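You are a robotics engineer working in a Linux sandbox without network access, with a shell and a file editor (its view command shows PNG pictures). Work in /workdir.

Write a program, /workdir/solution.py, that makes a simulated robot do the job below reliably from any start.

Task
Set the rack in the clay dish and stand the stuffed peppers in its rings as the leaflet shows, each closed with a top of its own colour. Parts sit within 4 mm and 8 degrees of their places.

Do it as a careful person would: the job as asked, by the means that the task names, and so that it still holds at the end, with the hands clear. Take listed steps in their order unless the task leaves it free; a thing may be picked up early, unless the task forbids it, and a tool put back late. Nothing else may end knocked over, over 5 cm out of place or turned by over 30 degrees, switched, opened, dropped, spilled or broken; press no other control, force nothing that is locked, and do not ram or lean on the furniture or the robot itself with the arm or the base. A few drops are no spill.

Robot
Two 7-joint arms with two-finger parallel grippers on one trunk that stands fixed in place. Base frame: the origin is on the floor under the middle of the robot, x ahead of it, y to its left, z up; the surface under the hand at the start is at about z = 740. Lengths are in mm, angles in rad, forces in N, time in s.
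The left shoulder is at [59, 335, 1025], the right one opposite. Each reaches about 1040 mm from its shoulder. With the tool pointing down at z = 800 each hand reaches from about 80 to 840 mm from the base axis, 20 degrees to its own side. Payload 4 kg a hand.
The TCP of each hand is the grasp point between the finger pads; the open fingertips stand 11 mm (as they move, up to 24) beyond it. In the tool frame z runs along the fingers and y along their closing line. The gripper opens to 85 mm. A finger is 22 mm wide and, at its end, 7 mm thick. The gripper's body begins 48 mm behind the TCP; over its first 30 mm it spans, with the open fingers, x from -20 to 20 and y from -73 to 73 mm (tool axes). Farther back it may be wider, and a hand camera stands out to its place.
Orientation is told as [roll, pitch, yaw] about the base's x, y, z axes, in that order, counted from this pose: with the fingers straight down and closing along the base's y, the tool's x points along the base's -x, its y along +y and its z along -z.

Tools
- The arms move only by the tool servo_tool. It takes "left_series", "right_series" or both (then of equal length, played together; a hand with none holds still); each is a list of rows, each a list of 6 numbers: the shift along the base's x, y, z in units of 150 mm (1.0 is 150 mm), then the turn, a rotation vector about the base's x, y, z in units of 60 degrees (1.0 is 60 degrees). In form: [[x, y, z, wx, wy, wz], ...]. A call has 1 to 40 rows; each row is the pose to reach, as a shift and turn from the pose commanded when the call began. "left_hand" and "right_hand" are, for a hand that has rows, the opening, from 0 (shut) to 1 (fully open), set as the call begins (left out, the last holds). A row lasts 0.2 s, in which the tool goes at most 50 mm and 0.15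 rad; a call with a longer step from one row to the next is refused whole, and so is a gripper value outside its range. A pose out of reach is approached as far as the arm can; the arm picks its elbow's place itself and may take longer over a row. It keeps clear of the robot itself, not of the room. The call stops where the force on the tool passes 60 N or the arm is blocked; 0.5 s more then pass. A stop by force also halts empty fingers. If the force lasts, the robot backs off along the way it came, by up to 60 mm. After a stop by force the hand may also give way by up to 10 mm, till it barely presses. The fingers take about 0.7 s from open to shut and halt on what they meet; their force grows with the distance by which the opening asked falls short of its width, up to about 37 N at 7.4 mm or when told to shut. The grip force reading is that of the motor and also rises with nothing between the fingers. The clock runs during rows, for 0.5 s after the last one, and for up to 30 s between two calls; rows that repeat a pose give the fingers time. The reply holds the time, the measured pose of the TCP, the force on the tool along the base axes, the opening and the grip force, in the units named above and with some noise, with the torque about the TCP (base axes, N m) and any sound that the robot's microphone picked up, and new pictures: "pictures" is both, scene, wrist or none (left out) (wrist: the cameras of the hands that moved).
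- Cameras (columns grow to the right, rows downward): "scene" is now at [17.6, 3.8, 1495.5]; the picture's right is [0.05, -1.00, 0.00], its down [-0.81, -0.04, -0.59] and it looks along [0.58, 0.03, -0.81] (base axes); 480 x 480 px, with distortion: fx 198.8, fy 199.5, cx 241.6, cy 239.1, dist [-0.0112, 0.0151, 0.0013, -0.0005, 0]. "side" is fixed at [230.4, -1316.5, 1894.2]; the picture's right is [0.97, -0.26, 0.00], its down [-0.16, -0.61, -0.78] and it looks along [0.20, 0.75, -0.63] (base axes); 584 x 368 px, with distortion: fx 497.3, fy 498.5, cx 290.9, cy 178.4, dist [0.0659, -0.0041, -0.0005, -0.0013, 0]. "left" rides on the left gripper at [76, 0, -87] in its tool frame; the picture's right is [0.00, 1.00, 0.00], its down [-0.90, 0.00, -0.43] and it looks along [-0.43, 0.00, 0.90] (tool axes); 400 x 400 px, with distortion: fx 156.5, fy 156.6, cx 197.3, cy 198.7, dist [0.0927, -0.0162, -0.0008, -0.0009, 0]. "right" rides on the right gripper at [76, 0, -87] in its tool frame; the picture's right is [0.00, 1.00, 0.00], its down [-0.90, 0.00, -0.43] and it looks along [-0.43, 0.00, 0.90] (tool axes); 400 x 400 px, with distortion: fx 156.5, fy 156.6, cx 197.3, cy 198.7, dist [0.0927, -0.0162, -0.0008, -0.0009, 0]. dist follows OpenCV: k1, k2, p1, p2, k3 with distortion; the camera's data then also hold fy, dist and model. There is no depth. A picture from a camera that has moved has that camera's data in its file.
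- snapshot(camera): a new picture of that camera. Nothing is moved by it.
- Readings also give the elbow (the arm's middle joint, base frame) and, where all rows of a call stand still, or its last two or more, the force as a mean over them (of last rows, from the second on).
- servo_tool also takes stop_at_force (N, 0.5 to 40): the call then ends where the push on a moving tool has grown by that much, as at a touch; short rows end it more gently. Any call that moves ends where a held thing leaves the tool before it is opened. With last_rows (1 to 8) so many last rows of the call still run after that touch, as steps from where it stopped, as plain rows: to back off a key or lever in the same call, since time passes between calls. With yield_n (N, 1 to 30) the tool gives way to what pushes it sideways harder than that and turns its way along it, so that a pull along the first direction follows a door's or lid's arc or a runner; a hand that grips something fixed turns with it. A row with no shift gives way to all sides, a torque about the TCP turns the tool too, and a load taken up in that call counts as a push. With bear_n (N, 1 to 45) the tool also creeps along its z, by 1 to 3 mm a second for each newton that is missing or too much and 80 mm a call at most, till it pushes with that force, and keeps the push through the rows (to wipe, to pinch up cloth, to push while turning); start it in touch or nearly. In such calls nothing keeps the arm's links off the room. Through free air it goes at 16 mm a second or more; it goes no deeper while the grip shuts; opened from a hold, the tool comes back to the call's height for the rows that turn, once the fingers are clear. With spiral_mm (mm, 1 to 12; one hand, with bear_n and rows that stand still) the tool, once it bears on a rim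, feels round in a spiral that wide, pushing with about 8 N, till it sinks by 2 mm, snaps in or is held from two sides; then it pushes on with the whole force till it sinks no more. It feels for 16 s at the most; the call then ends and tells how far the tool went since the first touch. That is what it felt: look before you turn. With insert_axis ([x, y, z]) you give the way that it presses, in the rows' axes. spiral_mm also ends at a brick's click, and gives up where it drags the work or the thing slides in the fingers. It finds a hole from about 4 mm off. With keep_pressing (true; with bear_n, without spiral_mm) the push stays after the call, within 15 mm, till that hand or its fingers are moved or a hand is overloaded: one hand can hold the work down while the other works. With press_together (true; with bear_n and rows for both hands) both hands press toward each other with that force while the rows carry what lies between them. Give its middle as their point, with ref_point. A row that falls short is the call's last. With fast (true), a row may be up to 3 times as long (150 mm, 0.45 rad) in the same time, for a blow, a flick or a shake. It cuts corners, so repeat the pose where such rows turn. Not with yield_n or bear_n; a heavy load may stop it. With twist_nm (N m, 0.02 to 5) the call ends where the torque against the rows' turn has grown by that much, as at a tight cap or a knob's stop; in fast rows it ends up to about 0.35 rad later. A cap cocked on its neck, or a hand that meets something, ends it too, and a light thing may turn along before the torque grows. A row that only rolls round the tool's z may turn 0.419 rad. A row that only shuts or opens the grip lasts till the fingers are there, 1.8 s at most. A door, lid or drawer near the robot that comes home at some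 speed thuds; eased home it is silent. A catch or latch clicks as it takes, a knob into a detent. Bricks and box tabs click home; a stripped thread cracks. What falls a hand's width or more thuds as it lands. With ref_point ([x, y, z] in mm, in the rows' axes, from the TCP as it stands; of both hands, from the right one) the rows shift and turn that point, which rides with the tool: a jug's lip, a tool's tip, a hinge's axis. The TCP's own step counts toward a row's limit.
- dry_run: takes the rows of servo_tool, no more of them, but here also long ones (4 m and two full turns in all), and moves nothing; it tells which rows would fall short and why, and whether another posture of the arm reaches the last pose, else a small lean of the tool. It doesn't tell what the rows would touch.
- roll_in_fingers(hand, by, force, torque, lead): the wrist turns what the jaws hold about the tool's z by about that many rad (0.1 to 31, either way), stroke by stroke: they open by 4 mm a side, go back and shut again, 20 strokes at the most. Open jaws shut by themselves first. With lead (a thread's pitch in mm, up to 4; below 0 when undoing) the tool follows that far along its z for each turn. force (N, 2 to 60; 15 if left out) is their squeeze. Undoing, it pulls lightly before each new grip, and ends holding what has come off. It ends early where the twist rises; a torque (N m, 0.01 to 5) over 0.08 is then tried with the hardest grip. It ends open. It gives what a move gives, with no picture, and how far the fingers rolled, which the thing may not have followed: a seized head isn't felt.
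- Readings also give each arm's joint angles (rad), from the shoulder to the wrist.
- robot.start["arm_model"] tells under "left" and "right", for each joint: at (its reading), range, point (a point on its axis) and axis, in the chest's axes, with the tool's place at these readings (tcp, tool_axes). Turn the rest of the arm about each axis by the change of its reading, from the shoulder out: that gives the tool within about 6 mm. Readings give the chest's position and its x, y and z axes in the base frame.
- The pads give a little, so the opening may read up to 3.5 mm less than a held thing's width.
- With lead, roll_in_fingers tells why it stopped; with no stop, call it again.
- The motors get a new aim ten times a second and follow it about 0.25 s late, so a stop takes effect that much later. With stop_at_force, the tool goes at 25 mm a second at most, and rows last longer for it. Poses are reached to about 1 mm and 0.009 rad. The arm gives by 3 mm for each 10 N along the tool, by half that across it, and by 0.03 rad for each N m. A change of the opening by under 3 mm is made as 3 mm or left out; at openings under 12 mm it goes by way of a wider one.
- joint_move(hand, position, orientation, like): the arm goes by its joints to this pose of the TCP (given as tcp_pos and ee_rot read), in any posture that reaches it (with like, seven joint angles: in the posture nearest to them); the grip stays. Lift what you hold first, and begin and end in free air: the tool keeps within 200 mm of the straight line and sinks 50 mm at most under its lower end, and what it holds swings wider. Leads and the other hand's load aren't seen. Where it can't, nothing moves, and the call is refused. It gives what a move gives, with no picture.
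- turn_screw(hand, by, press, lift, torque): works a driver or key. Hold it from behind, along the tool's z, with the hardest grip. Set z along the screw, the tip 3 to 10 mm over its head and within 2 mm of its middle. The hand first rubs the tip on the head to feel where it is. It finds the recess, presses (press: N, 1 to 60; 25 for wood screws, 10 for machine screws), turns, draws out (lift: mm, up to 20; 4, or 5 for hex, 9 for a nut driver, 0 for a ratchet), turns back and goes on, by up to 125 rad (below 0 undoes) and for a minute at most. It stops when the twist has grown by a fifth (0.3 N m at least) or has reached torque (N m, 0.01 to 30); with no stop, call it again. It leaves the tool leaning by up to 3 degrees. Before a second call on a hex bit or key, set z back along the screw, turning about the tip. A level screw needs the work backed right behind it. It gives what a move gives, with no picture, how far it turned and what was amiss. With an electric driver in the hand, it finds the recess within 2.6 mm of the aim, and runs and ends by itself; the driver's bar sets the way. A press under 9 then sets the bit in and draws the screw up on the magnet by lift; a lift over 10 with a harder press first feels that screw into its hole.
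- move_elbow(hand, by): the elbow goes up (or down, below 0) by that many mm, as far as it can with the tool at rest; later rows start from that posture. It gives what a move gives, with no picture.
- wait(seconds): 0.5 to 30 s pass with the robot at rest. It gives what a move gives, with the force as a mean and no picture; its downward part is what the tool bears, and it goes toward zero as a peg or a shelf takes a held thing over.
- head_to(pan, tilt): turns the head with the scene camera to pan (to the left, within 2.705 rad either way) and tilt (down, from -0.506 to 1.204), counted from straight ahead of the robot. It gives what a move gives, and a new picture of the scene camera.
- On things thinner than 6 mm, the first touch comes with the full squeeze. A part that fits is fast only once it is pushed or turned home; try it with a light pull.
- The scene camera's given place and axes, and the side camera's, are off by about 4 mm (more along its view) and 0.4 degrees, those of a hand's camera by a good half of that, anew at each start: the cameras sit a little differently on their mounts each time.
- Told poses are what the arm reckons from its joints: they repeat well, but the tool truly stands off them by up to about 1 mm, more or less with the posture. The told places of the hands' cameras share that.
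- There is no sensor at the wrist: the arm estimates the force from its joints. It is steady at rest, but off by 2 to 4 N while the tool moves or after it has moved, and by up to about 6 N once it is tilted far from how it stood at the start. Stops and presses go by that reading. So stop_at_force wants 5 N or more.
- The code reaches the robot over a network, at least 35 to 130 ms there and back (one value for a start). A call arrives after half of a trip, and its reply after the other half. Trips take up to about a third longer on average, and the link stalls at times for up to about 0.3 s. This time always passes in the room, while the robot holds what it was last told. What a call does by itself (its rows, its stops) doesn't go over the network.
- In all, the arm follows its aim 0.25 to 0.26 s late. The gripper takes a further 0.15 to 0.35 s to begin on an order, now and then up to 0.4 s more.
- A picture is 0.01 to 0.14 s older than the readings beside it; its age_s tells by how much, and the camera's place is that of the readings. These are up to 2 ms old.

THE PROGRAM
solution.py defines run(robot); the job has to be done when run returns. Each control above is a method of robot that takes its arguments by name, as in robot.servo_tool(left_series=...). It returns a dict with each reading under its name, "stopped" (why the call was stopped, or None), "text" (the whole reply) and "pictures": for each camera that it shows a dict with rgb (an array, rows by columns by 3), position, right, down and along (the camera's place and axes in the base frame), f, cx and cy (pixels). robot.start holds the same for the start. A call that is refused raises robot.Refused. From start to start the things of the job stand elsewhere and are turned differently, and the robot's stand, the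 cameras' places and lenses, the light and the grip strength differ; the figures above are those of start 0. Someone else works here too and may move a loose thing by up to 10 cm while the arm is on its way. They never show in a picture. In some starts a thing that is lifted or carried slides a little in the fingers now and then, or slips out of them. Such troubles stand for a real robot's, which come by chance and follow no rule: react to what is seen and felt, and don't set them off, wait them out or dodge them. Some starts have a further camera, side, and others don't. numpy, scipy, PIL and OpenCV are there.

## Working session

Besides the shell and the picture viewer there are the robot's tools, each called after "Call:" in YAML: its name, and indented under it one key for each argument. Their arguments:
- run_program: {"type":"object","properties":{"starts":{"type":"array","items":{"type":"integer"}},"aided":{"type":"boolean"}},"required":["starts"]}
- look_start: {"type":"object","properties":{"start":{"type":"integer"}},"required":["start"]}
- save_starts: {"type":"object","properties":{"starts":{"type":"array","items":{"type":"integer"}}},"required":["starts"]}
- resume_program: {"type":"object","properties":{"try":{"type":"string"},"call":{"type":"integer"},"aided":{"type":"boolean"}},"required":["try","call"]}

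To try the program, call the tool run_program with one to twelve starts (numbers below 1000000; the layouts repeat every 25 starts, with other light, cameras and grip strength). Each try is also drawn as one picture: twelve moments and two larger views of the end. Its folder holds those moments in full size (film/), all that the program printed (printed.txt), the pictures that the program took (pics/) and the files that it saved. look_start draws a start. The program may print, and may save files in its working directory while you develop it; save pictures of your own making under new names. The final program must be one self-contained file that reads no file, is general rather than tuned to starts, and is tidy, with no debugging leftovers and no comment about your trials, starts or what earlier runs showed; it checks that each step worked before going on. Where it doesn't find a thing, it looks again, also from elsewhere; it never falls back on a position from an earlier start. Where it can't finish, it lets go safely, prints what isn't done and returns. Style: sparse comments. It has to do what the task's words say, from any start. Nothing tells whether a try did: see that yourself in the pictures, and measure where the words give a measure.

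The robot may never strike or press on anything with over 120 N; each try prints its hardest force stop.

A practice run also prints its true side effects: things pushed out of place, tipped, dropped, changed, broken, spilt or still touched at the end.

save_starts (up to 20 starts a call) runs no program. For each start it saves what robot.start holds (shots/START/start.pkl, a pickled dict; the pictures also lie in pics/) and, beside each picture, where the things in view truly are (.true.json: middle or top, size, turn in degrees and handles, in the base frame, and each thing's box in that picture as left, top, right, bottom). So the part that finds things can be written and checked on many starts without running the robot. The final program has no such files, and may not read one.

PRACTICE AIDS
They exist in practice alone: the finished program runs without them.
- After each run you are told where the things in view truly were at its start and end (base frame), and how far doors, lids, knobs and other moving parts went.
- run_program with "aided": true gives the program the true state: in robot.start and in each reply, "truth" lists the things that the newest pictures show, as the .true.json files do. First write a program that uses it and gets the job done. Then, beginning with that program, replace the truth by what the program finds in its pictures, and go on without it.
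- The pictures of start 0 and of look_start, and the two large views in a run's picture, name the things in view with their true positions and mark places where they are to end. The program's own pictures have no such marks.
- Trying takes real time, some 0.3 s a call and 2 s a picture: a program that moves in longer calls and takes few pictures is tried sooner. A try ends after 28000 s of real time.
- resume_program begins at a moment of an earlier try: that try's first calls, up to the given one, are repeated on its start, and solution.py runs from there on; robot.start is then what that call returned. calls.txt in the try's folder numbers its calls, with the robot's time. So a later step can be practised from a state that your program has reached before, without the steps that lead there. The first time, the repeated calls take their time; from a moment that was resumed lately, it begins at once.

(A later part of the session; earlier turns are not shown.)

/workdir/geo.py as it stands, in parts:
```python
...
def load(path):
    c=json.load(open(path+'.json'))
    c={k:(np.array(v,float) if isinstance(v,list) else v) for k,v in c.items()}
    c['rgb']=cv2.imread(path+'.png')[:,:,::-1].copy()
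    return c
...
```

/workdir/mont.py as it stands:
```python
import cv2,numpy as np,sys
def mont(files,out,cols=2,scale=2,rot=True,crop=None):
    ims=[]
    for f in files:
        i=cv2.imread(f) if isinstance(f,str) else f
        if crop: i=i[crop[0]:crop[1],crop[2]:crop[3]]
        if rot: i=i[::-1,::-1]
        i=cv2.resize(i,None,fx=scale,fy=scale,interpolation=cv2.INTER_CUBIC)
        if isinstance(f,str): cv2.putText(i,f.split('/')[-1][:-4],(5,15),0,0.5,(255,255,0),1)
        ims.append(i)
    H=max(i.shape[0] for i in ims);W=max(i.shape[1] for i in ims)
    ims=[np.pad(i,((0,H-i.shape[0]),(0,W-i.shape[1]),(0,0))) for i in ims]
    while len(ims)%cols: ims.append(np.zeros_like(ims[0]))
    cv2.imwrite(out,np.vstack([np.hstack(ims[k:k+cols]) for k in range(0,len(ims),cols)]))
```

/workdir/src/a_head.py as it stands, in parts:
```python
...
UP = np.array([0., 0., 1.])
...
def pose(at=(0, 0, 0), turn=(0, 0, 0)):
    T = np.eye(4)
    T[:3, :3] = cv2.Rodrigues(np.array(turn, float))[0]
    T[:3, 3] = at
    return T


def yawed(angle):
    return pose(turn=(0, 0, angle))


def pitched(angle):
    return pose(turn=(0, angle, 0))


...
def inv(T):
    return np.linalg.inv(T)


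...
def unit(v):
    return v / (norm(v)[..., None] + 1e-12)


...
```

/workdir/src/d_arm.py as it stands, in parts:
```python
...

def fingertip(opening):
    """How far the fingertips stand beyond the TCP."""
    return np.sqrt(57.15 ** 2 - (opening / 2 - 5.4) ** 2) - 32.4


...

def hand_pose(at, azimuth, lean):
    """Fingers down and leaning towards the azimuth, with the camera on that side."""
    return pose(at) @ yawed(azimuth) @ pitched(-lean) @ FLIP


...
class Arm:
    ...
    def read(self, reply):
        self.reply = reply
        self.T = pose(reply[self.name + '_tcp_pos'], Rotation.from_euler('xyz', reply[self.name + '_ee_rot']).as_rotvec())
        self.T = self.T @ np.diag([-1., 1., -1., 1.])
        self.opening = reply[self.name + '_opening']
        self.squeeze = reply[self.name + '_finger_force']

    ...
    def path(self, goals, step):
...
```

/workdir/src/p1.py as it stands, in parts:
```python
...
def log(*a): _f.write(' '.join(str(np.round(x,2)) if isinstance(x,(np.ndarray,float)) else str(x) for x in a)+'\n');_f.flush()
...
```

```bash
cd /workdir; for s in 1 2 3 4 5 6 7 8 9 10 11; do echo "== $s"; grep -E '!!|NOT THERE .|unseen|RACK.*inf|CARRY.* inf' runs/012_start$s/log.txt | grep -v 'changed by as much' | grep -vE 'NOT THERE $' | cut -c1-140; done
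```

```text
== 1
   !! look1 green top off [-1.  0. -1.] tilt 40 at [505.0, 513.0, 762.0]
   !! look2 green top off [0. 0. 0.] tilt 40 at [505.0, 513.0, 762.0]
   !! SKIP green top
== 2
   !! aim wire rack off [-1.36  2.04 -0.95] tilt 0 at [648.0, 77.0, 846.0]
   !! over wire rack off [-1.53  2.1  -1.12] tilt 0 at [648.0, 77.0, 836.0]
   !! after wire rack off [-1.   1.   3.5] tilt 3 at [649.0, 76.0, 801.0]
   !! after yellow pepper off [ 0.   0.  -3.5] tilt 0 at [649.0, 76.0, 789.0]
   !! after red pepper off [ 0.8  -1.01 -3.5 ] tilt 0 at [651.0, 6.0, 789.0]
   !! after red pepper off [ 0.2   0.01 -3.5 ] tilt 0 at [648.0, 144.0, 789.0]
   !! aim wire rack off [ 0.  1. -4.] tilt 0 at [649.0, 76.0, 797.0]
   !! look1 red top off [0. 0. 0.] tilt 30 at [502.0, 348.0, 762.0]
   !! look2 red top off [0. 0. 0.] tilt 30 at [502.0, 348.0, 762.0]
   !! SKIP red top
   !! aim red top off [ 0.48  1.02 -5.5 ] tilt 0 at [595.0, 92.0, 871.0]
   !! over red top off [ 0.49  1.09 -5.82] tilt 1 at [648.0, 145.0, 844.0]
   !! look1 green top off [ 0.  0. -1.] tilt 40 at [505.0, 471.0, 762.0]
   !! look2 green top off [0. 0. 0.] tilt 40 at [505.0, 471.0, 762.0]
   !! SKIP green top
   !! look1 green top off [0. 0. 0.] tilt 12 at [502.0, -278.0, 760.0]
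   !! look2 green top off [0. 0. 0.] tilt 12 at [502.0, -278.0, 760.0]
   !! SKIP green top
== 3
   !! look2 green pepper off [-16.  -1.   1.] tilt 3 at [709.0, -211.0, 783.0]
   !! look1 green pepper off [-46.   0.  -1.] tilt 0 at [663.0, -211.0, 782.0]
   !! look1 yellow top off [0. 0. 0.] tilt 43 at [506.0, 452.0, 763.0]
   !! look2 yellow top off [0. 0. 0.] tilt 43 at [506.0, 452.0, 763.0]
   !! SKIP yellow top
== 4
   !! look2 red pepper off [-40. -32.   0.] tilt 0 at [603.0, -207.0, 782.0]
   !! look1 red pepper off [-10.  -9.   0.] tilt 0 at [593.0, -216.0, 782.0]
   !! look1 red top off [0. 0. 0.] tilt 11 at [498.0, -392.0, 760.0]
   !! look2 red top off [0. 0. 0.] tilt 11 at [498.0, -392.0, 760.0]
   !! pre red top off [0. 0. 0.] tilt 11 at [498.0, -392.0, 760.0]
   !! lift red top off [  -1.26    2.8  -120.35] tilt 0 at [497.0, -389.0, 757.0]
   !! aim red top off [-0.03 -0.16 -2.55] tilt 1 at [644.0, 59.0, 875.0]
   !! over red top off [-0.01  0.59 -2.75] tilt 1 at [719.0, 66.0, 847.0]
== 5
   !! lift red pepper off [ -34.97  -10.46 -105.59] tilt 83 at [741.0, -356.0, 775.0]
   !! lost red pepper off [ 1. -2.  0.] tilt 83 at [742.0, -358.0, 775.0]
   !! look1 red pepper off [0. 0. 0.] tilt 83 at [742.0, -358.0, 775.0]
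   !! look2 red pepper off [0. 0. 0.] tilt 83 at [742.0, -358.0, 775.0]
   !! SKIP red pepper
r None t 168.7 err [0.09 0.59 4.57] op 46.5 12.1 F [0.9, 0.4, 2.6]  NOT THERE ight joints allow a turn about the tool's z of: [3.665, -3.142
r None t 170.4 err [0. 0. 0.] op 57.8 0.1 F [0.7, 0.3, -0.2]  NOT THERE 87.1]|right joints allow a turn about the tool's z of: [3.665, -3.14
   !! look1 green pepper off [0. 0. 0.] tilt 83 at [699.0, -431.0, 762.0]
   !! look2 green pepper off [0. 0. 0.] tilt 83 at [699.0, -431.0, 762.0]
   !! SKIP green pepper
   !! aim green top off [  64.93  -40.87 -109.44] tilt 0 at [768.0, -132.0, 769.0]
   !! look1 green top off [0. 1. 0.] tilt 29 at [551.0, 269.0, 762.0]
   !! look2 green top off [0. 0. 0.] tilt 29 at [551.0, 269.0, 762.0]
   !! SKIP green top
== 6
   !! over red pepper off [ 0.14  0.25 -3.26] tilt 1 at [650.0, 106.0, 820.0]
   !! aim red top off [ 1.19 -0.66 -3.1 ] tilt 1 at [575.0, 262.0, 875.0]
   !! over red top off [ 0.43 -0.21 -2.9 ] tilt 1 at [647.0, 244.0, 848.0]
   !! look1 green top off [0. 0. 0.] tilt 12 at [502.0, -144.0, 760.0]
   !! look2 green top off [0. 0. 0.] tilt 12 at [502.0, -144.0, 760.0]
   !! SKIP green top
== 7
   !! look1 wire rack off [0. 0. 0.] tilt 4 at [782.0, 409.0, 784.0]
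   !! look2 wire rack off [94. 15.  0.] tilt 4 at [876.0, 424.0, 784.0]
   !! look1 wire rack off [0. 0. 0.] tilt 4 at [876.0, 424.0, 784.0]
   !! look2 wire rack off [0. 0. 0.] tilt 4 at [876.0, 424.0, 784.0]
   !! pre wire rack off [0. 0. 0.] tilt 4 at [876.0, 424.0, 784.0]
   !! look1 red top off [0. 0. 0.] tilt 45 at [532.0, -354.0, 763.0]
   !! look2 red top off [0. 0. 0.] tilt 45 at [532.0, -354.0, 763.0]
   !! SKIP red top
== 8
   !! lift green pepper off [ 1.16 -0.84 -3.95] tilt 2 at [832.0, -130.0, 877.0]
   !! aim green pepper off [ 0.41 -1.   -2.63] tilt 2 at [650.0, 262.0, 878.0]
   !! over green pepper off [ 0.81 -1.2  -2.74] tilt 2 at [688.0, 197.0, 821.0]
   !! look1 red top off [0. 0. 0.] tilt 12 at [501.0, -198.0, 760.0]
   !! look2 red top off [0. 0. 0.] tilt 12 at [501.0, -198.0, 760.0]
   !! SKIP red top
   !! look1 green top off [0. 1. 0.] tilt 29 at [501.0, -75.0, 762.0]
   !! look2 green top off [0. 0. 0.] tilt 29 at [501.0, -75.0, 762.0]
   !! SKIP green top
   !! look1 green top off [-1.  0.  0.] tilt 45 at [506.0, 520.0, 763.0]
   !! look2 green top off [0. 0. 0.] tilt 45 at [506.0, 520.0, 763.0]
   !! SKIP green top
   !! lift green top off [   1.54  -14.42 -114.57] tilt 49 at [817.0, -253.0, 763.0]
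   !! lost green top off [0. 0. 0.] tilt 49 at [817.0, -253.0, 763.0]
   !! look1 green top off [0. 0. 0.] tilt 49 at [817.0, -253.0, 763.0]
   !! look2 green top off [0. 0. 0.] tilt 49 at [817.0, -253.0, 763.0]
   !! SKIP green top
== 9
   !! lift wire rack off [ -1.15   1.01 -57.28] tilt 0 at [732.0, 464.0, 790.0]
   !! over green pepper off [ 1.49  0.76 -2.16] tilt 4 at [590.0, 141.0, 821.0]
   !! look1 red top off [0. 0. 0.] tilt 11 at [499.0, -194.0, 760.0]
   !! look2 red top off [0. 0. 0.] tilt 11 at [499.0, -194.0, 760.0]
   !! pre red top off [0. 0. 0.] tilt 11 at [499.0, -194.0, 760.0]
   !! lift red top off [ 1.46 -0.94  0.82] tilt 16 at [500.0, -195.0, 878.0]
   !! aim red top off [1.49 0.2  0.72] tilt 16 at [579.0, 125.0, 878.0]
   !! over red top off [ 1.87 -0.48  1.32] tilt 16 at [653.0, 106.0, 851.0]
   !! after red top off [ 2.  -1.   2.5] tilt 17 at [653.0, 106.0, 833.0]
   !! aim red top off [0. 0. 0.] tilt 17 at [653.0, 106.0, 833.0]
   !! aim red top off [0. 0. 0.] tilt 17 at [653.0, 106.0, 833.0]
   !! aim red top off [0. 0. 0.] tilt 17 at [653.0, 106.0, 833.0]
   !! aim red top off [0. 0. 0.] tilt 17 at [653.0, 106.0, 833.0]
   !! aim green top off [-0.45  0.96 -5.91] tilt 0 at [524.0, 177.0, 872.0]
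   !! aim red top off [0. 0. 0.] tilt 17 at [653.0, 106.0, 833.0]
   !! over green top off [-0.47  0.82 -5.9 ] tilt 0 at [591.0, 142.0, 845.0]
== 10
r aim t 108.7 err [ 24.44 -40.33   0.87] op 46.0 12.2 F [1.1, -1.1, -1.8]  NOT THERE ht joints allow a turn about the tool's z of: [1.396, -
r over t 109.5 err [-48.44 -28.3   56.57] op 46.0 11.0 F [0.6, -1.0, -1.7]  NOT THERE ad)|right joints allow a turn about the tool's z of: [
r None t 110.6 err [-43.84 -28.    87.37] op 46.0 11.7 F [0.6, -0.9, -1.7]  NOT THERE ad)|right joints allow a turn about the tool's z of: [
r after t 113.6 err [  1.   -1.3 -49.4] op 58.4 0.0 F [1.1, -0.9, -1.2]  NOT THERE ad)|right joints allow a turn about the tool's z of: [1.5
   !! after red pepper off [-21.85 -57.79   1.5 ] tilt 94 at [583.0, -78.0, 790.0]
   !! aim red pepper off [0. 0. 0.] tilt 94 at [583.0, -78.0, 790.0]
r aim t 156.4 err [  57.58 -165.8    -0.33] op 46.4 11.2 F [1.7, -1.1, -0.1]  NOT THERE ht joints allow a turn about the tool's z of: [1.396
   !! aim red pepper off [0. 0. 0.] tilt 94 at [583.0, -78.0, 790.0]
r over t 157.2 err [  -1.72 -119.23   55.27] op 46.4 11.4 F [0.7, 0.1, -0.7]  NOT THERE ad)|right joints allow a turn about the tool's z of:
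r None t 158.0 err [  -1.62 -119.33   91.57] op 46.4 11.4 F [0.8, 0.1, -0.8]  NOT THERE ad)|right joints allow a turn about the tool's z of:
r after t 160.8 err [ -0.3  -0.9 -67. ] op 57.6 0.1 F [1.2, -0.4, -0.8]  NOT THERE ad)|right joints allow a turn about the tool's z of: [1.3
   !! after green pepper off [ -19.15 -116.98   17.5 ] tilt 34 at [629.0, -85.0, 806.0]
   !! aim red pepper off [-1.  0.  0.] tilt 94 at [582.0, -78.0, 790.0]
   !! aim green pepper off [0. 0. 0.] tilt 34 at [629.0, -85.0, 806.0]
r over t 175.4 err [1.17 1.2  6.97] op 46.0 8.5 F [3.7, 0.9, 9.0]  NOT THERE ht joints allow a turn about the tool's z of: [2.269, -3.84]|ch
   !! over green pepper off [ 1.85  2.12 35.51] tilt 19 at [634.0, -83.0, 866.0]
r lost t 176.4 err [-1.7 -2.2 -6.2] op 65.7 0.0 F [1.9, 0.0, -0.9]  NOT THERE .0]|right joints allow a turn about the tool's z of: [2.094, -
   !! lost green pepper off [-96.   9. -40.] tilt 167 at [538.0, -74.0, 826.0]
   !! look1 green pepper off [-98.  -3. -52.] tilt 23 at [440.0, -77.0, 774.0]
   !! look1 green pepper off [-6.  2. -1.] tilt 13 at [434.0, -75.0, 773.0]
   !! look2 green pepper off [-7.  2. -3.] tilt 0 at [427.0, -73.0, 770.0]
   !! aim red pepper off [ 0. -1. -5.] tilt 96 at [582.0, -79.0, 785.0]
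   !! aim green pepper off [-2.  0. -2.] tilt 39 at [627.0, -85.0, 804.0]
r over t 192.4 err [-10.98   0.52  56.58] op 46.0 9.8 F [0.2, -0.7, 0.1]  NOT THERE rad)|right joints allow a turn about the tool's z of: [1
r after t 196.7 err [ -0.3  -1.5 -72.7] op 57.6 0.1 F [1.2, -0.1, 0.0]  NOT THERE rad)|right joints allow a turn about the tool's z of: [1.9
   !! after green pepper off [-164.58  -24.38  -25.5 ] tilt 83 at [465.0, -110.0, 763.0]
   !! aim red pepper off [0. 0. 0.] tilt 96 at [582.0, -79.0, 785.0]
   !! aim green pepper off [0. 0. 0.] tilt 38 at [627.0, -85.0, 804.0]
   !! aim green pepper off [0. 0. 0.] tilt 83 at [465.0, -110.0, 763.0]
r after t 218.3 err [  0.7  -0.9 -10.7] op 57.6 0.1 F [0.7, -0.8, 0.3]  NOT THERE ad)|right joints allow a turn about the tool's z of: [4.36
r look1 t 220.5 err [  76.13 -166.42  -11.74] op 35.6 0.1 F [1.2, -0.5, -0.7]  NOT THERE ad)|right joints allow a turn about the tool's z of
r look2 t 221.3 err [  80.19 -222.38   50.96] op 35.6 0.0 F [0.6, -0.8, -0.7]  NOT THERE ad)|right joints allow a turn about the tool's z of
r pre t 222.3 err [  79.29 -221.08  114.86] op 35.6 0.2 F [1.0, -1.1, -0.6]  NOT THERE ad)|right joints allow a turn about the tool's z of: 
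r lift t 226.8 err [  79.39 -219.88    6.86] op 7.2 0.0 F [0.8, 0.5, 0.3]  NOT THERE ad)|right joints allow a turn about the tool's z of: [3
   !! lift yellow top off [ -76.46  223.21 -114.75] tilt 0 at [558.0, 266.0, 769.0]
r look1 t 229.1 err [  18.73 -134.02   13.16] op 36.4 0.0 F [1.2, -1.0, -0.4]  NOT THERE ad)|right joints allow a turn about the tool's z of
r look2 t 229.8 err [  26.69 -196.68   77.16] op 36.4 0.1 F [2.6, -0.9, -0.5]  NOT THERE ad)|right joints allow a turn about the tool's z of
r pre t 230.6 err [  27.09 -195.48  141.76] op 36.4 0.1 F [1.4, -1.3, -0.9]  NOT THERE ad)|right joints allow a turn about the tool's z of: 
r lift t 235.3 err [  27.29 -195.18   33.26] op 6.8 0.2 F [2.7, -0.3, -0.2]  NOT THERE ad)|right joints allow a turn about the tool's z of: 
   !! lift yellow top off [ -24.81  198.06 -141.21] tilt 0 at [558.0, 266.0, 769.0]
r look1 t 237.6 err [ -27.07 -120.32   38.56] op 36.0 0.0 F [1.1, -0.9, -0.2]  NOT THERE ad)|right joints allow a turn about the tool's z of
r look2 t 238.4 err [ -17.61 -182.68  102.46] op 36.0 0.1 F [0.9, -1.3, -1.2]  NOT THERE ad)|right joints allow a turn about the tool's z of
r pre t 239.2 err [ -17.71 -182.68  167.56] op 36.0 0.0 F [0.2, -0.8, -0.7]  NOT THERE ad)|right joints allow a turn about the tool's z of: 
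r lift t 243.7 err [ -16.31 -181.98   59.06] op 7.5 0.1 F [1.4, 0.3, -0.7]  NOT THERE ad)|right joints allow a turn about the tool's z of: [
   !! lift yellow top off [  18.31  184.28 -167.09] tilt 0 at [558.0, 266.0, 769.0]
r look1 t 246.3 err [ -67.87 -111.82   63.46] op 35.6 0.2 F [1.4, -0.3, -0.3]  NOT THERE ad)|right joints allow a turn about the tool's z of
r look2 t 247.1 err [ -59.91 -174.28  127.06] op 35.6 0.1 F [1.9, -1.2, 0.1]  NOT THERE ad)|right joints allow a turn about the tool's z of:
r pre t 247.8 err [ -59.11 -174.08  192.26] op 35.6 0.1 F [1.3, -0.4, 0.0]  NOT THERE ad)|right joints allow a turn about the tool's z of: [
r lift t 252.4 err [ -57.51 -173.58   83.96] op 7.5 0.0 F [1.3, -1.6, -1.3]  NOT THERE ad)|right joints allow a turn about the tool's z of: 
   !! lift yellow top off [  59.09  175.4  -192.07] tilt 0 at [558.0, 266.0, 769.0]
   !! SKIP yellow top
r look1 t 254.9 err [-46.17 -32.95  94.5 ] op 36.4 0.1 F [2.2, -1.3, -0.2]  NOT THERE ad)|right joints allow a turn about the tool's z of: [
r look2 t 255.6 err [-41.14 -96.61 159.  ] op 36.4 0.1 F [1.9, -0.8, 0.1]  NOT THERE ad)|right joints allow a turn about the tool's z of: [2
r pre t 256.4 err [-40.84 -96.11 223.6 ] op 36.4 0.1 F [1.9, -0.2, -0.2]  NOT THERE ad)|right joints allow a turn about the tool's z of: [2.
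r lift t 260.9 err [-41.04 -96.51 102.9 ] op 7.2 0.0 F [1.2, -0.5, -0.6]  NOT THERE ad)|right joints allow a turn about the tool's z of: [2.
   !! lift red top off [  40.1    92.5  -224.08] tilt 0 at [496.0, 189.0, 757.0]
r look1 t 263.6 err [-89.47 -31.75 118.3 ] op 36.0 0.0 F [0.8, 0.6, -1.1]  NOT THERE ad)|right joints allow a turn about the tool's z of: [2
r look2 t 264.4 err [-84.44 -94.71 182.1 ] op 36.0 0.1 F [2.1, 0.2, 0.2]  NOT THERE ad)|right joints allow a turn about the tool's z of: [2.
r pre t 265.2 err [-84.34 -94.81 246.5 ] op 36.0 0.1 F [2.3, 0.6, 0.7]  NOT THERE ad)|right joints allow a turn about the tool's z of: [2.61
r lift t 269.6 err [-82.14 -93.91 125.7 ] op 6.4 0.0 F [2.4, -0.3, -1.0]  NOT THERE ad)|right joints allow a turn about the tool's z of: [2.
   !! lift red top off [  81.06   89.71 -246.93] tilt 0 at [496.0, 189.0, 757.0]
r look1 t 272.2 err [-128.07  -28.75  139.2 ] op 36.4 0.0 F [1.9, -0.8, -0.2]  NOT THERE ad)|right joints allow a turn about the tool's z of
r look2 t 273.0 err [-123.54  -92.51  204.3 ] op 36.4 0.0 F [0.8, 0.3, -0.6]  NOT THERE ad)|right joints allow a turn about the tool's z of:
r pre t 273.7 err [-121.64  -92.61  264.8 ] op 36.4 0.0 F [1.9, 0.3, -0.8]  NOT THERE ad)|right joints allow a turn about the tool's z of: [
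r lift t 278.4 err [-120.64  -93.01  143.3 ] op 6.8 0.1 F [1.6, -1.7, -0.3]  NOT THERE ad)|right joints allow a turn about the tool's z of: 
   !! lift red top off [ 119.56   88.62 -264.57] tilt 0 at [496.0, 189.0, 757.0]
r look1 t 280.9 err [-165.27  -27.45  155.1 ] op 35.6 0.0 F [2.0, -0.3, -0.4]  NOT THERE ad)|right joints allow a turn about the tool's z of
r look2 t 281.7 err [-160.84  -91.11  220.5 ] op 35.6 0.0 F [1.4, -0.7, -1.4]  NOT THERE ad)|right joints allow a turn about the tool's z of
r pre t 282.5 err [-159.74  -90.71  284.  ] op 35.6 0.1 F [2.1, -0.6, -0.8]  NOT THERE ad)|right joints allow a turn about the tool's z of: 
r lift t 286.8 err [-158.94  -90.81  162.5 ] op 7.5 0.0 F [1.3, 0.2, -0.5]  NOT THERE ad)|right joints allow a turn about the tool's z of: [
   !! lift red top off [ 157.72   86.5  -283.77] tilt 0 at [496.0, 189.0, 757.0]
   !! SKIP red top
   !! look1 red top off [0. 0. 0.] tilt 11 at [500.0, -420.0, 760.0]
   !! look2 red top off [0. 0. 0.] tilt 11 at [500.0, -420.0, 760.0]
   !! pre red top off [0. 0. 0.] tilt 11 at [500.0, -420.0, 760.0]
   !! lift red top off [ 0.7  -0.58  0.17] tilt 7 at [500.0, -420.0, 877.0]
   !! aim red top off [ 1.79 -0.16  0.01] tilt 7 at [511.0, -61.0, 878.0]
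   !! aim red pepper off [ 0. -1.  1.] tilt 97 at [582.0, -80.0, 786.0]
   !! aim green pepper off [0. 0. 0.] tilt 37 at [627.0, -85.0, 804.0]
   !! aim green pepper off [0. 0. 0.] tilt 83 at [465.0, -110.0, 763.0]
   !! over red top off [ 0.97 -0.08 -0.19] tilt 7 at [583.0, -80.0, 847.0]
   !! after red top off [-28.    0.  -13.5] tilt 40 at [554.0, -80.0, 814.0]
   !! aim red pepper off [ 1. -1.  0.] tilt 98 at [583.0, -81.0, 786.0]
   !! aim green pepper off [1. 0. 0.] tilt 37 at [628.0, -85.0, 804.0]
   !! aim green pepper off [0. 0. 0.] tilt 83 at [465.0, -110.0, 763.0]
   !! aim red top off [0. 0. 0.] tilt 41 at [554.0, -80.0, 814.0]
r over t 336.1 err [-22.13 -12.1   28.96] op 9.2 14.8 F [1.4, -1.1, -2.6]  NOT THERE ad)|right joints allow a turn about the tool's z of: [2
r None t 337.4 err [-19.03 -12.    43.86] op 9.2 14.9 F [2.7, 0.3, -0.9]  NOT THERE ad)|right joints allow a turn about the tool's z of: [2.
r after t 341.5 err [  0.3  -2.4 -24.3] op 25.2 0.2 F [1.8, 0.8, -0.8]  NOT THERE rad)|right joints allow a turn about the tool's z of: [2.0
   !! after green top off [-32.  -25.  -11.5] tilt 60 at [685.0, -4.0, 819.0]
   !! aim red pepper off [0. 0. 1.] tilt 98 at [583.0, -81.0, 787.0]
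   !! aim green pepper off [0. 0. 0.] tilt 36 at [628.0, -85.0, 804.0]
   !! aim green pepper off [0. 0. 0.] tilt 83 at [465.0, -110.0, 763.0]
   !! aim red top off [0. 0. 0.] tilt 41 at [554.0, -80.0, 814.0]
   !! aim green top off [0. 0. 0.] tilt 60 at [685.0, -4.0, 819.0]
   !! after green top off [ 41.   -2.  -29.5] tilt 52 at [669.0, -87.0, 816.0]
   !! aim red pepper off [0. 0. 0.] tilt 98 at [583.0, -81.0, 787.0]
   !! aim green pepper off [0. 0. 0.] tilt 35 at [628.0, -85.0, 804.0]
   !! aim green pepper off [0. 0. 0.] tilt 83 at [465.0, -110.0, 763.0]
   !! aim red top off [-1.  0.  0.] tilt 42 at [553.0, -80.0, 814.0]
   !! aim green top off [0. 0. 0.] tilt 60 at [685.0, -4.0, 819.0]
   !! aim green top off [0. 0. 0.] tilt 52 at [669.0, -87.0, 816.0]
   !! after green top off [-4.   3.  -2.5] tilt 15 at [461.0, -107.0, 802.0]
r look1 t 392.1 err [ -25.43 -248.77  -10.24] op 36.4 0.0 F [2.2, 0.0, -1.6]  NOT THERE ht joints allow a turn about the tool's z of: [2.094
   !! look1 green top off [0. 0. 0.] tilt 34 at [503.0, 349.0, 762.0]
r look2 t 392.9 err [ -18.69 -311.47   54.56] op 36.4 0.0 F [1.1, -0.5, -1.2]  NOT THERE ad)|right joints allow a turn about the tool's z of
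   !! look2 green top off [0. 0. 0.] tilt 34 at [503.0, 349.0, 762.0]
r None t 393.7 err [ -17.69 -310.77   -9.34] op 36.4 0.0 F [1.9, -0.6, -0.8]  NOT THERE ad)|right joints allow a turn about the tool's z of:
   !! SKIP green top
== 11
   !! look1 red top off [0. 0. 0.] tilt 12 at [502.0, -182.0, 760.0]
   !! look2 red top off [0. 0. 0.] tilt 12 at [502.0, -182.0, 760.0]
   !! SKIP red top
   !! look1 red top off [-1.  0.  0.] tilt 30 at [501.0, 505.0, 762.0]
   !! look2 red top off [0. 0. 0.] tilt 30 at [501.0, 505.0, 762.0]
   !! SKIP red top
```

```bash
cd /workdir; python - <<'E'
import pickle,numpy as np
np.set_printoptions(precision=2,suppress=True,linewidth=200)
L=pickle.load(open('runs/012_start10/log.pkl','rb'))
for i,d in enumerate(L[:48]):
    if 'right' in d['pictures'] and i and d['tag'] not in('pre','look2'): print(i,d['tag'],d['t'],np.round(d['right_tcp_pos']),np.array(d['right_ee_rot']),np.array(d['right_joint angles']),np.round(d['right_elbow']))
E
grep CARRY runs/012_start10/log.txt | head -4; grep -n "" runs/012_start10/calls.txt | sed -n 42,50p | cut -c1-300
```

```text
4 survey 17.7 [ 450. -260. 1000.] [-0.    0.1  -3.14] [ 2.63 -0.24  2.35  1.82  0.22  1.06 -0.35] [ 151. -362. 1435.]
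5 survey 19.4 [ 640. -199. 1000.] [-0.    0.45  3.14] [ 2.85 -0.54  2.32  1.57  0.75  0.86 -0.79] [ 269. -374. 1388.]
6 survey 21.0 [ 620. -399. 1000.] [-0.    0.45 -3.14] [ 2.27 -0.52  2.15  1.69  0.61  0.75 -0.32] [ 202. -475. 1394.]
17 look1 52.5 [ 624. -372.  938.] [-0.    0.34 -2.62] [ 2.27 -0.78  2.02  1.6   0.67  0.9   0.17] [ 260. -543. 1328.]
20 lift 58.6 [ 640. -312.  906.] [ 0.    0.35 -2.62] [ 2.44 -0.81  2.1   1.62  0.74  0.81  0.01] [ 300. -512. 1319.]
21 aim 60.5 [600. -59. 906.] [-0.    0.35 -2.77] [ 3.06 -0.77  2.23  1.58  0.93  0.85 -0.77] [ 350. -338. 1330.]
22 over 62.3 [670. -32. 850.] [-0.    0.35 -2.77] [ 3.06 -1.13  1.96  1.35  1.31  1.08 -0.84] [ 438. -347. 1210.]
23 after 68.3 [670. -32. 916.] [-0.    0.35 -2.77] [ 3.05 -1.06  1.87  1.27  1.24  1.2  -0.76] [ 425. -348. 1234.]
31 look1 98.8 [ 723. -446.  939.] [0.   0.2  3.12] [ 2.49 -1.11  1.79  1.01  1.14  1.45 -0.34] [ 366. -547. 1215.]
34 lift 105.7 [ 769. -400.  907.] [-0.    0.2   3.12] [ 2.65 -1.2   1.84  0.84  1.18  1.45 -0.33] [ 410. -500. 1185.]
35 aim 108.7 [553. -48. 907.] [0.  0.2 3. ] [ 3.06 -1.15  1.6   1.48  1.35  1.57 -1.54] [ 441. -350. 1202.]
36 over 109.5 [554. -48. 907.] [0.  0.2 3. ] [ 3.06 -1.13  1.63  1.48  1.32  1.54 -1.53] [ 438. -349. 1210.]
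37 after 113.6 [560. -49. 952.] [-0.01  0.2   2.98] [ 3.06 -1.04  1.64  1.4   1.24  1.57 -1.47] [ 421. -346. 1241.]
45 look1 147.8 [ 681. -360.  938.] [-0.    0.35 -3.05] [ 2.4  -1.25  1.4   1.48  1.49  1.49 -0.69] [ 360. -591. 1163.]
CARRY yellow pepper [ 643. -310.  752.] 0.18 right 0.35 2.09 0.52
CARRY red pepper [ 643. -225.  752.] 0.02 left 0.5 0.26 -0.26
CARRY red pepper [ 771. -401.  752.] 0.49 right 0.2 -0.79 0.0
CARRY green pepper [ 725. -225.  752.] 0.76 left 0.65 -1.05 -1.05
42:42 88.5 s servo_tool
43:43 90.2 s servo_tool
44:44 91.6 s servo_tool
45:45 96.1 s servo_tool
46:46 98.8 s servo_tool
47:47 100.0 s servo_tool
48:48 102.0 s servo_tool
49:49 104.3 s servo_tool
50:50 105.7 s servo_tool
```

```bash
cd /workdir
python - <<'E'
import pickle,numpy as np,glob
np.set_printoptions(precision=2,suppress=True,linewidth=200)
from collections import Counter
C=Counter()
for f in glob.glob('shots/*/start.pkl'):
    d=pickle.load(open(f,'rb'))
    for h in('left','right'):
        q=np.array(d[h+'_joint angles']);k=(h,tuple(np.sign(q[[1,5,6]]).astype(int).tolist()),bool(abs(q[0])>1.6),bool(abs(q[2])>1.6),bool(abs(q[4])>1.6))
        if not C[k]: print(f,h,q)
        C[k]+=1
print(C)
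for s in (1,3,4,6,9):
    L=pickle.load(open(f'runs/012_start{s}/log.pkl','rb'))
    for h in('left','right'):
        Q=np.array([d[h+'_joint angles'] for d in L[1:] if h in d['pictures']]);E=np.array([d[h+'_elbow'] for d in L[1:] if h in d['pictures']])
        print(s,h,Q.min(0),Q.max(0),E[:,2].min())
        if s==1: print(Q[0],L[1 if h=='left' else 4][h+'_tcp_pos'],L[1 if h=='left' else 4][h+'_ee_rot'])
E
```

```text
shots/3/start.pkl left [ 0.23  0.37 -0.41  1.45  0.15  1.35  2.49]
shots/3/start.pkl right [-0.55  0.62 -1.22  1.59  0.6   1.35  2.39]
shots/30/start.pkl right [-0.94  0.09 -0.03  1.67  0.    1.38 -2.23]
shots/36/start.pkl left [ 2.39 -0.83  1.44  1.63  0.82  1.63  2.19]
shots/10/start.pkl right [ 2.09 -0.62  1.45  1.66  0.62  1.57  2.46]
Counter({('left', (1, 1, 1), False, False, False): 51, ('right', (1, 1, 1), False, False, False): 47, ('right', (1, 1, -1), False, False, False): 4, ('left', (-1, 1, 1), True, False, False): 1, ('right', (-1, 1, 1), True, False, False): 1})
1 left [-1.31  0.19 -0.9   0.89 -0.09  0.44 -0.95] [0.84 1.09 0.07 2.   0.61 1.31 0.96] 1222.0
[ 0.22  0.19  0.04  1.81  0.01  1.04 -0.2 ] [450.1, 260.0, 1000.0] [0.0, 0.103, -3.135]
1 right [-0.39  0.2  -0.64  0.67 -0.03  0.33 -0.94] [1.06 1.23 0.33 1.8  0.48 1.12 0.66] 1167.0
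[-0.02  0.2  -0.25  1.8   0.08  1.04 -0.26] [450.1, -260.1, 1000.4] [-0.002, 0.105, 3.14]
3 left [-1.16  0.19 -0.81  0.91 -0.53  0.28 -0.88] [0.79 1.11 0.21 2.2  0.5  1.29 1.45] 1213.2
3 right [-0.83  0.23 -0.86  0.63  0.15  0.33 -1.61] [1.16 1.14 0.28 1.92 0.78 1.37 0.96] 1202.9
4 left [-0.33  0.2  -0.84  0.81  0.03  0.44 -1.4 ] [0.99 1.31 0.16 1.88 0.81 1.39 0.26] 1137.0
4 right [-0.11  0.19 -0.65  0.66 -0.4   0.26 -0.53] [0.98 1.15 0.38 1.85 0.11 1.3  1.22] 1195.0
6 left [-0.51  0.19 -0.84  0.53 -0.09  0.38 -1.35] [0.74 1.22 0.12 1.96 0.82 1.34 1.06] 1174.0
6 right [-0.27  0.19 -0.87  0.8  -0.03  0.35 -1.26] [0.98 1.26 0.34 1.81 0.68 1.04 0.55] 1156.0
9 left [-0.92  0.2  -1.13  0.51  0.01  0.42 -1.86] [0.62 1.22 0.   1.98 1.12 1.44 1.04] 1173.9
9 right [-0.31  0.2  -0.69  0.78  0.01  0.4  -1.42] [1.06 1.18 0.52 1.8  0.36 1.05 0.69] 1190.0
```

```bash
cd /workdir; cat > data.py <<'E'
import pickle,cv2,numpy as np,glob
np.set_printoptions(precision=2,suppress=True,linewidth=200)
def run(name):
    L=pickle.load(open(f'/workdir/runs/{name}/log.pkl','rb'))
    for d in L:
        for c in d['pictures'].values(): c['rgb']=cv2.imdecode(c['rgb'],1)
    return L
RUNS=['011_start0']+[f'012_start{s}' for s in range(1,12)]
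def hand(d): return next(h for h in('left','right') if h in d['pictures'])
def bgr(d): return d['pictures'][hand(d)]['rgb'][:,:,::-1].copy()
E
python - <<'E'
from data import *
from mont import mont
ims=[]
for r in RUNS:
    L=run(r)
    d=[d for d in L if d['tag']=='aim' and d['thing'][0]=='top'][1]
    ims.append(bgr(d)[0:290,30:370])
mont(ims,'pics/m.png',4,1.1,False)
E
```

```text
(no output)
```

View /workdir/pics/m.png

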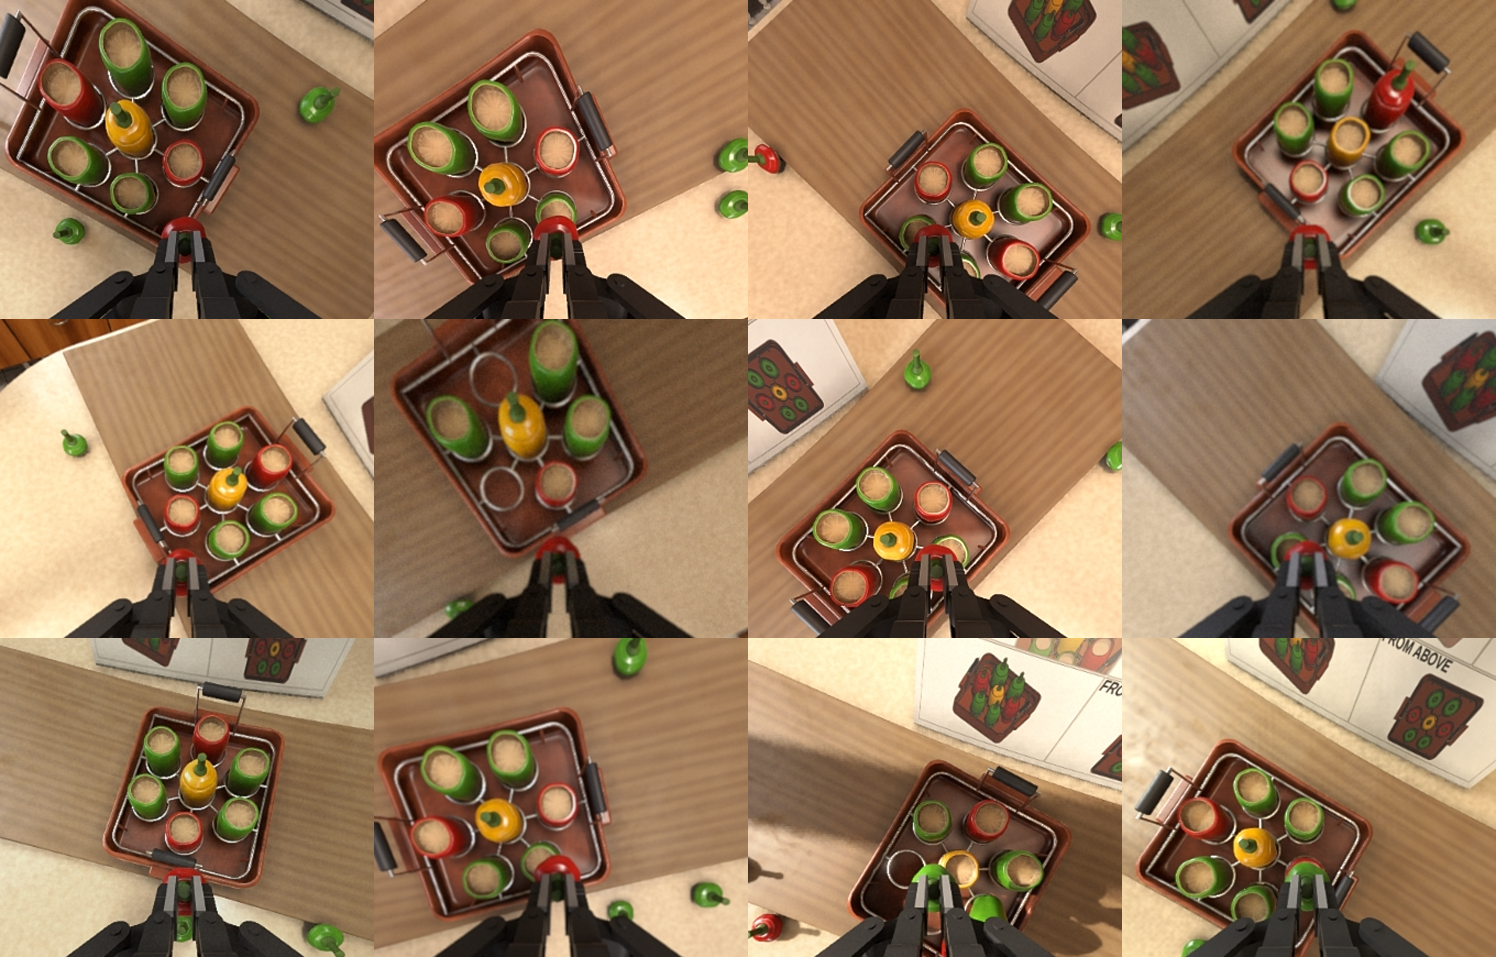

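```bash
cd /workdir; python - <<'E'
import re
s=open('src/d_arm.py').read()
i=s.index('def fingertip');j=s.index('def hand_pose')
hand=s[i:j]
open('src/d_arm.py','w').write(s[:i]+s[j:])
open('src/b_shapes.py','a').write('\n'+hand.rstrip()+'\n\n')
E
cat > src/c1_view.py <<'E'

# ---------------------------------------------------------------- cameras

# A hand camera's nominal pose in the tool frame; its columns are the picture's right, down and along.
MOUNT = pose((75.8, 0, -87)) @ pitched(np.radians(-25.5)) @ yawed(np.pi / 2)

# Edges of the fully open gripper against the background, in the tool frame; the background is on their right.
OUTLINE = np.array([
    [8.85, 47.99, 10.95, 8.85, 42.34, 10.95], [7.96, 42.62, 10.95, -4.95, 42.58, 10.96],
    [-10.37, 42.62, 9.48, -10.38, 42.58, -23.47], [7.84, 55.59, -21.05, 7.84, 55.42, .81],
    [13.27, 47.03, -28.55, 13.27, 33.83, -43.46], [10.43, 14.09, -48.31, 10.42, 7.82, -48.33],
    [10.43, 6.3, -48.75, 10.43, .33, -50.31], [8.37, 19.54, -51.31, 8.37, 16.76, -49.98],
    [8.62, 24.05, -56., 8.62, 22.68, -54.24], [7.68, 66.53, -33.4, 7.68, 60.77, -31.23],
    [10.43, 16.42, -52.47, 10.43, 15.16, -49.9]]).reshape(-1, 2, 3)


def project(lens, T, points):
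    """Pixels of the points in a camera at pose T; those out of its sight land far outside the picture."""
    local = (np.asarray(points, float) - T[:3, 3]) @ T[:3, :3]
    depth = np.maximum(local[..., 2], 1.)
    x, y = local[..., 0] / depth, local[..., 1] / depth
    k1, k2, p1, p2, k3 = lens.get('dist', np.zeros(5))
    r = np.minimum(x * x + y * y, 3.5)
    gain = 1 + r * (k1 + r * (k2 + r * k3))
    u = x * gain + 2 * p1 * np.clip(x * y, -2, 2) + p2 * (r + 2 * np.minimum(x * x, r))
    v = y * gain + 2 * p2 * np.clip(x * y, -2, 2) + p1 * (r + 2 * np.minimum(y * y, r))
    return np.stack([u * lens['f'] + lens['cx'], v * lens.get('fy', lens['f']) + lens['cy']], -1).clip(-5e3, 5e3)


def sample(image, pixels):
    flat = np.asarray(pixels, np.float32).reshape(-1, pixels.shape[-2], 2)
    values = cv2.remap(image, flat, None, cv2.INTER_LINEAR, borderMode=cv2.BORDER_CONSTANT)
    return values.reshape(pixels.shape[:-1] + image.shape[2:])


def right_of(tangent):
    return unit(np.stack([-tangent[..., 1], tangent[..., 0]], -1))


def peak(response, steps):
    """Place and height of each row's peak."""
    best = response.argmax(1).clip(3, len(steps) - 4)
    near = response[np.arange(len(best))[:, None], best[:, None] + np.arange(-3, 4)]
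    weight = (near - .7 * near[:, 3:4]).clip(0) + 1e-9
    return steps[best] + (steps[1] - steps[0]) * (weight @ np.arange(-3, 4)) / weight.sum(1), near[:, 3]


def calibrate(pictures):
    """How a hand camera truly sits relative to its told pose, from the outline of the open fingers."""
    edges = np.vstack([OUTLINE, OUTLINE[:, ::-1] * (1, -1, 1)])
    points = np.linspace(edges[:, 0], edges[:, 1], 6, axis=1).reshape(-1, 3)
    ahead = points + .01 * np.repeat(edges[:, 1] - edges[:, 0], 6, 0)
    greys = [cv2.GaussianBlur(p['rgb'].mean(2).astype(np.float32), (0, 0), .7) for p in pictures]

    def mount(x):
        return pose(MOUNT[:3, 3] + x[:3], x[3:6] / 1000) @ pose(-MOUNT[:3, 3]) @ MOUNT

    x = np.zeros(7)
    for window in (12, 6, 3, 3):
        pixels = project(pictures[0], mount(x), points)
        normals = right_of(project(pictures[0], mount(x), ahead) - pixels)
        steps = np.arange(-window, window + .01, .25)
        rays = pixels[:, None] + steps[:, None] * normals[:, None]
        found = []
        for grey in greys:
            dark = sample(grey, rays - 2.5 * normals[:, None]) < 2 * np.median(grey[-40:-10, 180:220]) + 25
            rise = sample(grey, rays + .5 * normals[:, None]) - sample(grey, rays - .5 * normals[:, None])
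            found.append(peak(rise * dark, steps))
        shift, strength = np.stack(found, 1)

        def misfit(x):
            off = ((project(pictures[0], mount(x), points) - pixels) * normals).sum(1) + x[6] - shift
            return np.r_[off[strength > 12] * 10 / window, x / (5, 5, 5, 8, 8, 8, 1)]

        x = least_squares(misfit, x, loss='cauchy').x
    return inv(MOUNT) @ mount(x)

E
cat > dev.py <<'E'
import sys,os,pickle,time
sys.path.insert(0,'/workdir')
from data import *
from mont import mont
for _f in sorted(glob.glob('/workdir/src/[a-c]*.py')): exec(compile(open(_f).read(),_f,'exec'))
def told(c):
    T=np.eye(4);T[:3]=np.array([c['right'],c['down'],c['along'],c['position']]).T;return T
def fixes(L): return {h:calibrate([d['pictures'][h] for d in L[:7] if h in d['pictures']]) for h in('left','right')}
def tkind(t):
    w=t['name'].split()
    return ('pepper',w[1]) if w[0]=='stuffed' else ('top',w[0]) if w[-1]=='top' else ('rack','wire') if w[-1]=='rack' else ('dish','clay') if w[-1]=='dish' else None
def tpose(t): return pose(np.array(t['centre'])-UP*t['size'][2]/2,UP*np.radians(t['yaw']))
E
python - <<'E'
from dev import *
X=pickle.load(open('calib.pkl','rb'))[2]
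for s,r in enumerate(RUNS):
    L=run(r);F=fixes(L)
    for h in F:
        T=MOUNT@F[h];w=Rotation.from_matrix(T[:3,:3]@MOUNT[:3,:3].T).as_rotvec()*1000
        print(s,h[0],T[:3,3]-MOUNT[:3,3],w,'old',X[(str(s),h)][:6])
E
```

```text
0 l [ 1.11  0.9  -0.48] [-0.75  1.28 -4.33] old [ 1.03  0.97 -0.56 -0.37  2.57 -3.97]
0 r [-1.94 -0.12 -0.62] [-0.76 -8.35  2.6 ] old [-2.1  -0.26 -0.75 -1.09 -5.91  1.14]
1 l [-1.28  1.13 -0.11] [-3.98 -2.8  -1.15] old [-1.37  1.16 -0.15 -4.28 -1.81 -0.43]
1 r [ 0.62 -0.55 -1.91] [-1.23 -3.26 -1.22] old [ 0.39 -0.47 -2.05 -0.72 -0.21 -0.57]
2 l [-3.37  0.55  3.49] [ 0.73 -0.08 -0.14] old [-3.32  0.63  3.49  0.61 -0.61  0.33]
2 r [ 3.74 -1.43 -5.22] [-0.91 -2.08 -1.58] old [ 3.6  -1.35 -5.28 -0.74 -0.51 -1.12]
3 l [-0.87 -2.79  0.24] [ 1.99 -2.37 -3.51] old [-1.05 -2.73  0.1   2.04  0.27 -2.91]
3 r [-0.42 -1.13 -0.82] [ 2.8  -0.32 -1.07] old [-0.47 -1.15 -0.89  2.98  0.66 -1.36]
4 l [-0.6   0.24  4.16] [-1.52  0.65  0.57] old [-0.6   0.18  4.21 -2.13  0.16  0.36]
4 r [ 5.39  2.1  -2.93] [-1.09 -4.46  0.  ] old [ 5.19  2.08 -3.02 -1.25 -2.19  0.  ]
5 l [-3.2  -0.63  1.59] [-5.58 -2.1  -0.49] old [-3.48 -0.46  1.51 -5.16  0.98  1.32]
5 r [ 3.94  1.07 -4.64] [ 0.86 -5.58 -4.77] old [ 3.76  1.23 -4.72  1.64 -3.54 -3.46]
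6 l [ 1.24 -3.4  -1.9 ] [-2.91 -0.69  0.87] old [ 1.07 -3.38 -2.04 -2.58  1.86  0.97]
6 r [-0.59  2.11 -2.81] [ 0.13 -3.37 -1.31] old [-0.71  2.26 -2.81  0.81 -2.39 -0.28]
7 l [ 1.69  2.66 -0.93] [-7.37  1.62  0.66] old [ 1.71  2.67 -0.94 -6.95  1.29  0.4 ]
7 r [-3.07 -0.56  3.66] [-1.84 -2.3  -2.37] old [-3.22 -0.52  3.62 -1.76 -0.79 -1.86]
8 l [-0.76  1.51 -0.53] [-4.79 -0.96 -2.71] old [-0.73  1.47 -0.53 -4.69 -1.1  -3.24]
8 r [-0.24 -0.43  4.72] [-2.54 -1.57 -1.24] old [-0.35 -0.48  4.7  -2.35 -0.47 -1.97]
9 l [0.34 0.01 0.28] [-4.15  1.67 -1.65] old [ 0.22  0.04  0.27 -4.46  2.73 -1.2 ]
9 r [ 1.36 -1.52 -0.68] [-3.21  0.72 -5.36] old [ 1.38 -1.41 -0.69 -2.76  0.78 -4.56]
10 l [-2.26 -0.23  2.9 ] [-0.35  2.91  1.47] old [-2.15 -0.27  2.99 -0.32  0.92  0.78]
10 r [ 1.97 -0.55 -0.69] [1.99 1.83 2.62] old [ 1.95 -0.59 -0.66  2.28  1.69  2.25]
11 l [0.7  0.61 0.36] [-5.07  0.38 -1.57] old [ 0.58  0.68  0.33 -4.47  1.35 -1.4 ]
11 r [ 0.46 -0.7   1.59] [-1.14  0.75 -2.24] old [ 0.42 -0.71  1.56 -1.14  1.4  -2.27]
```

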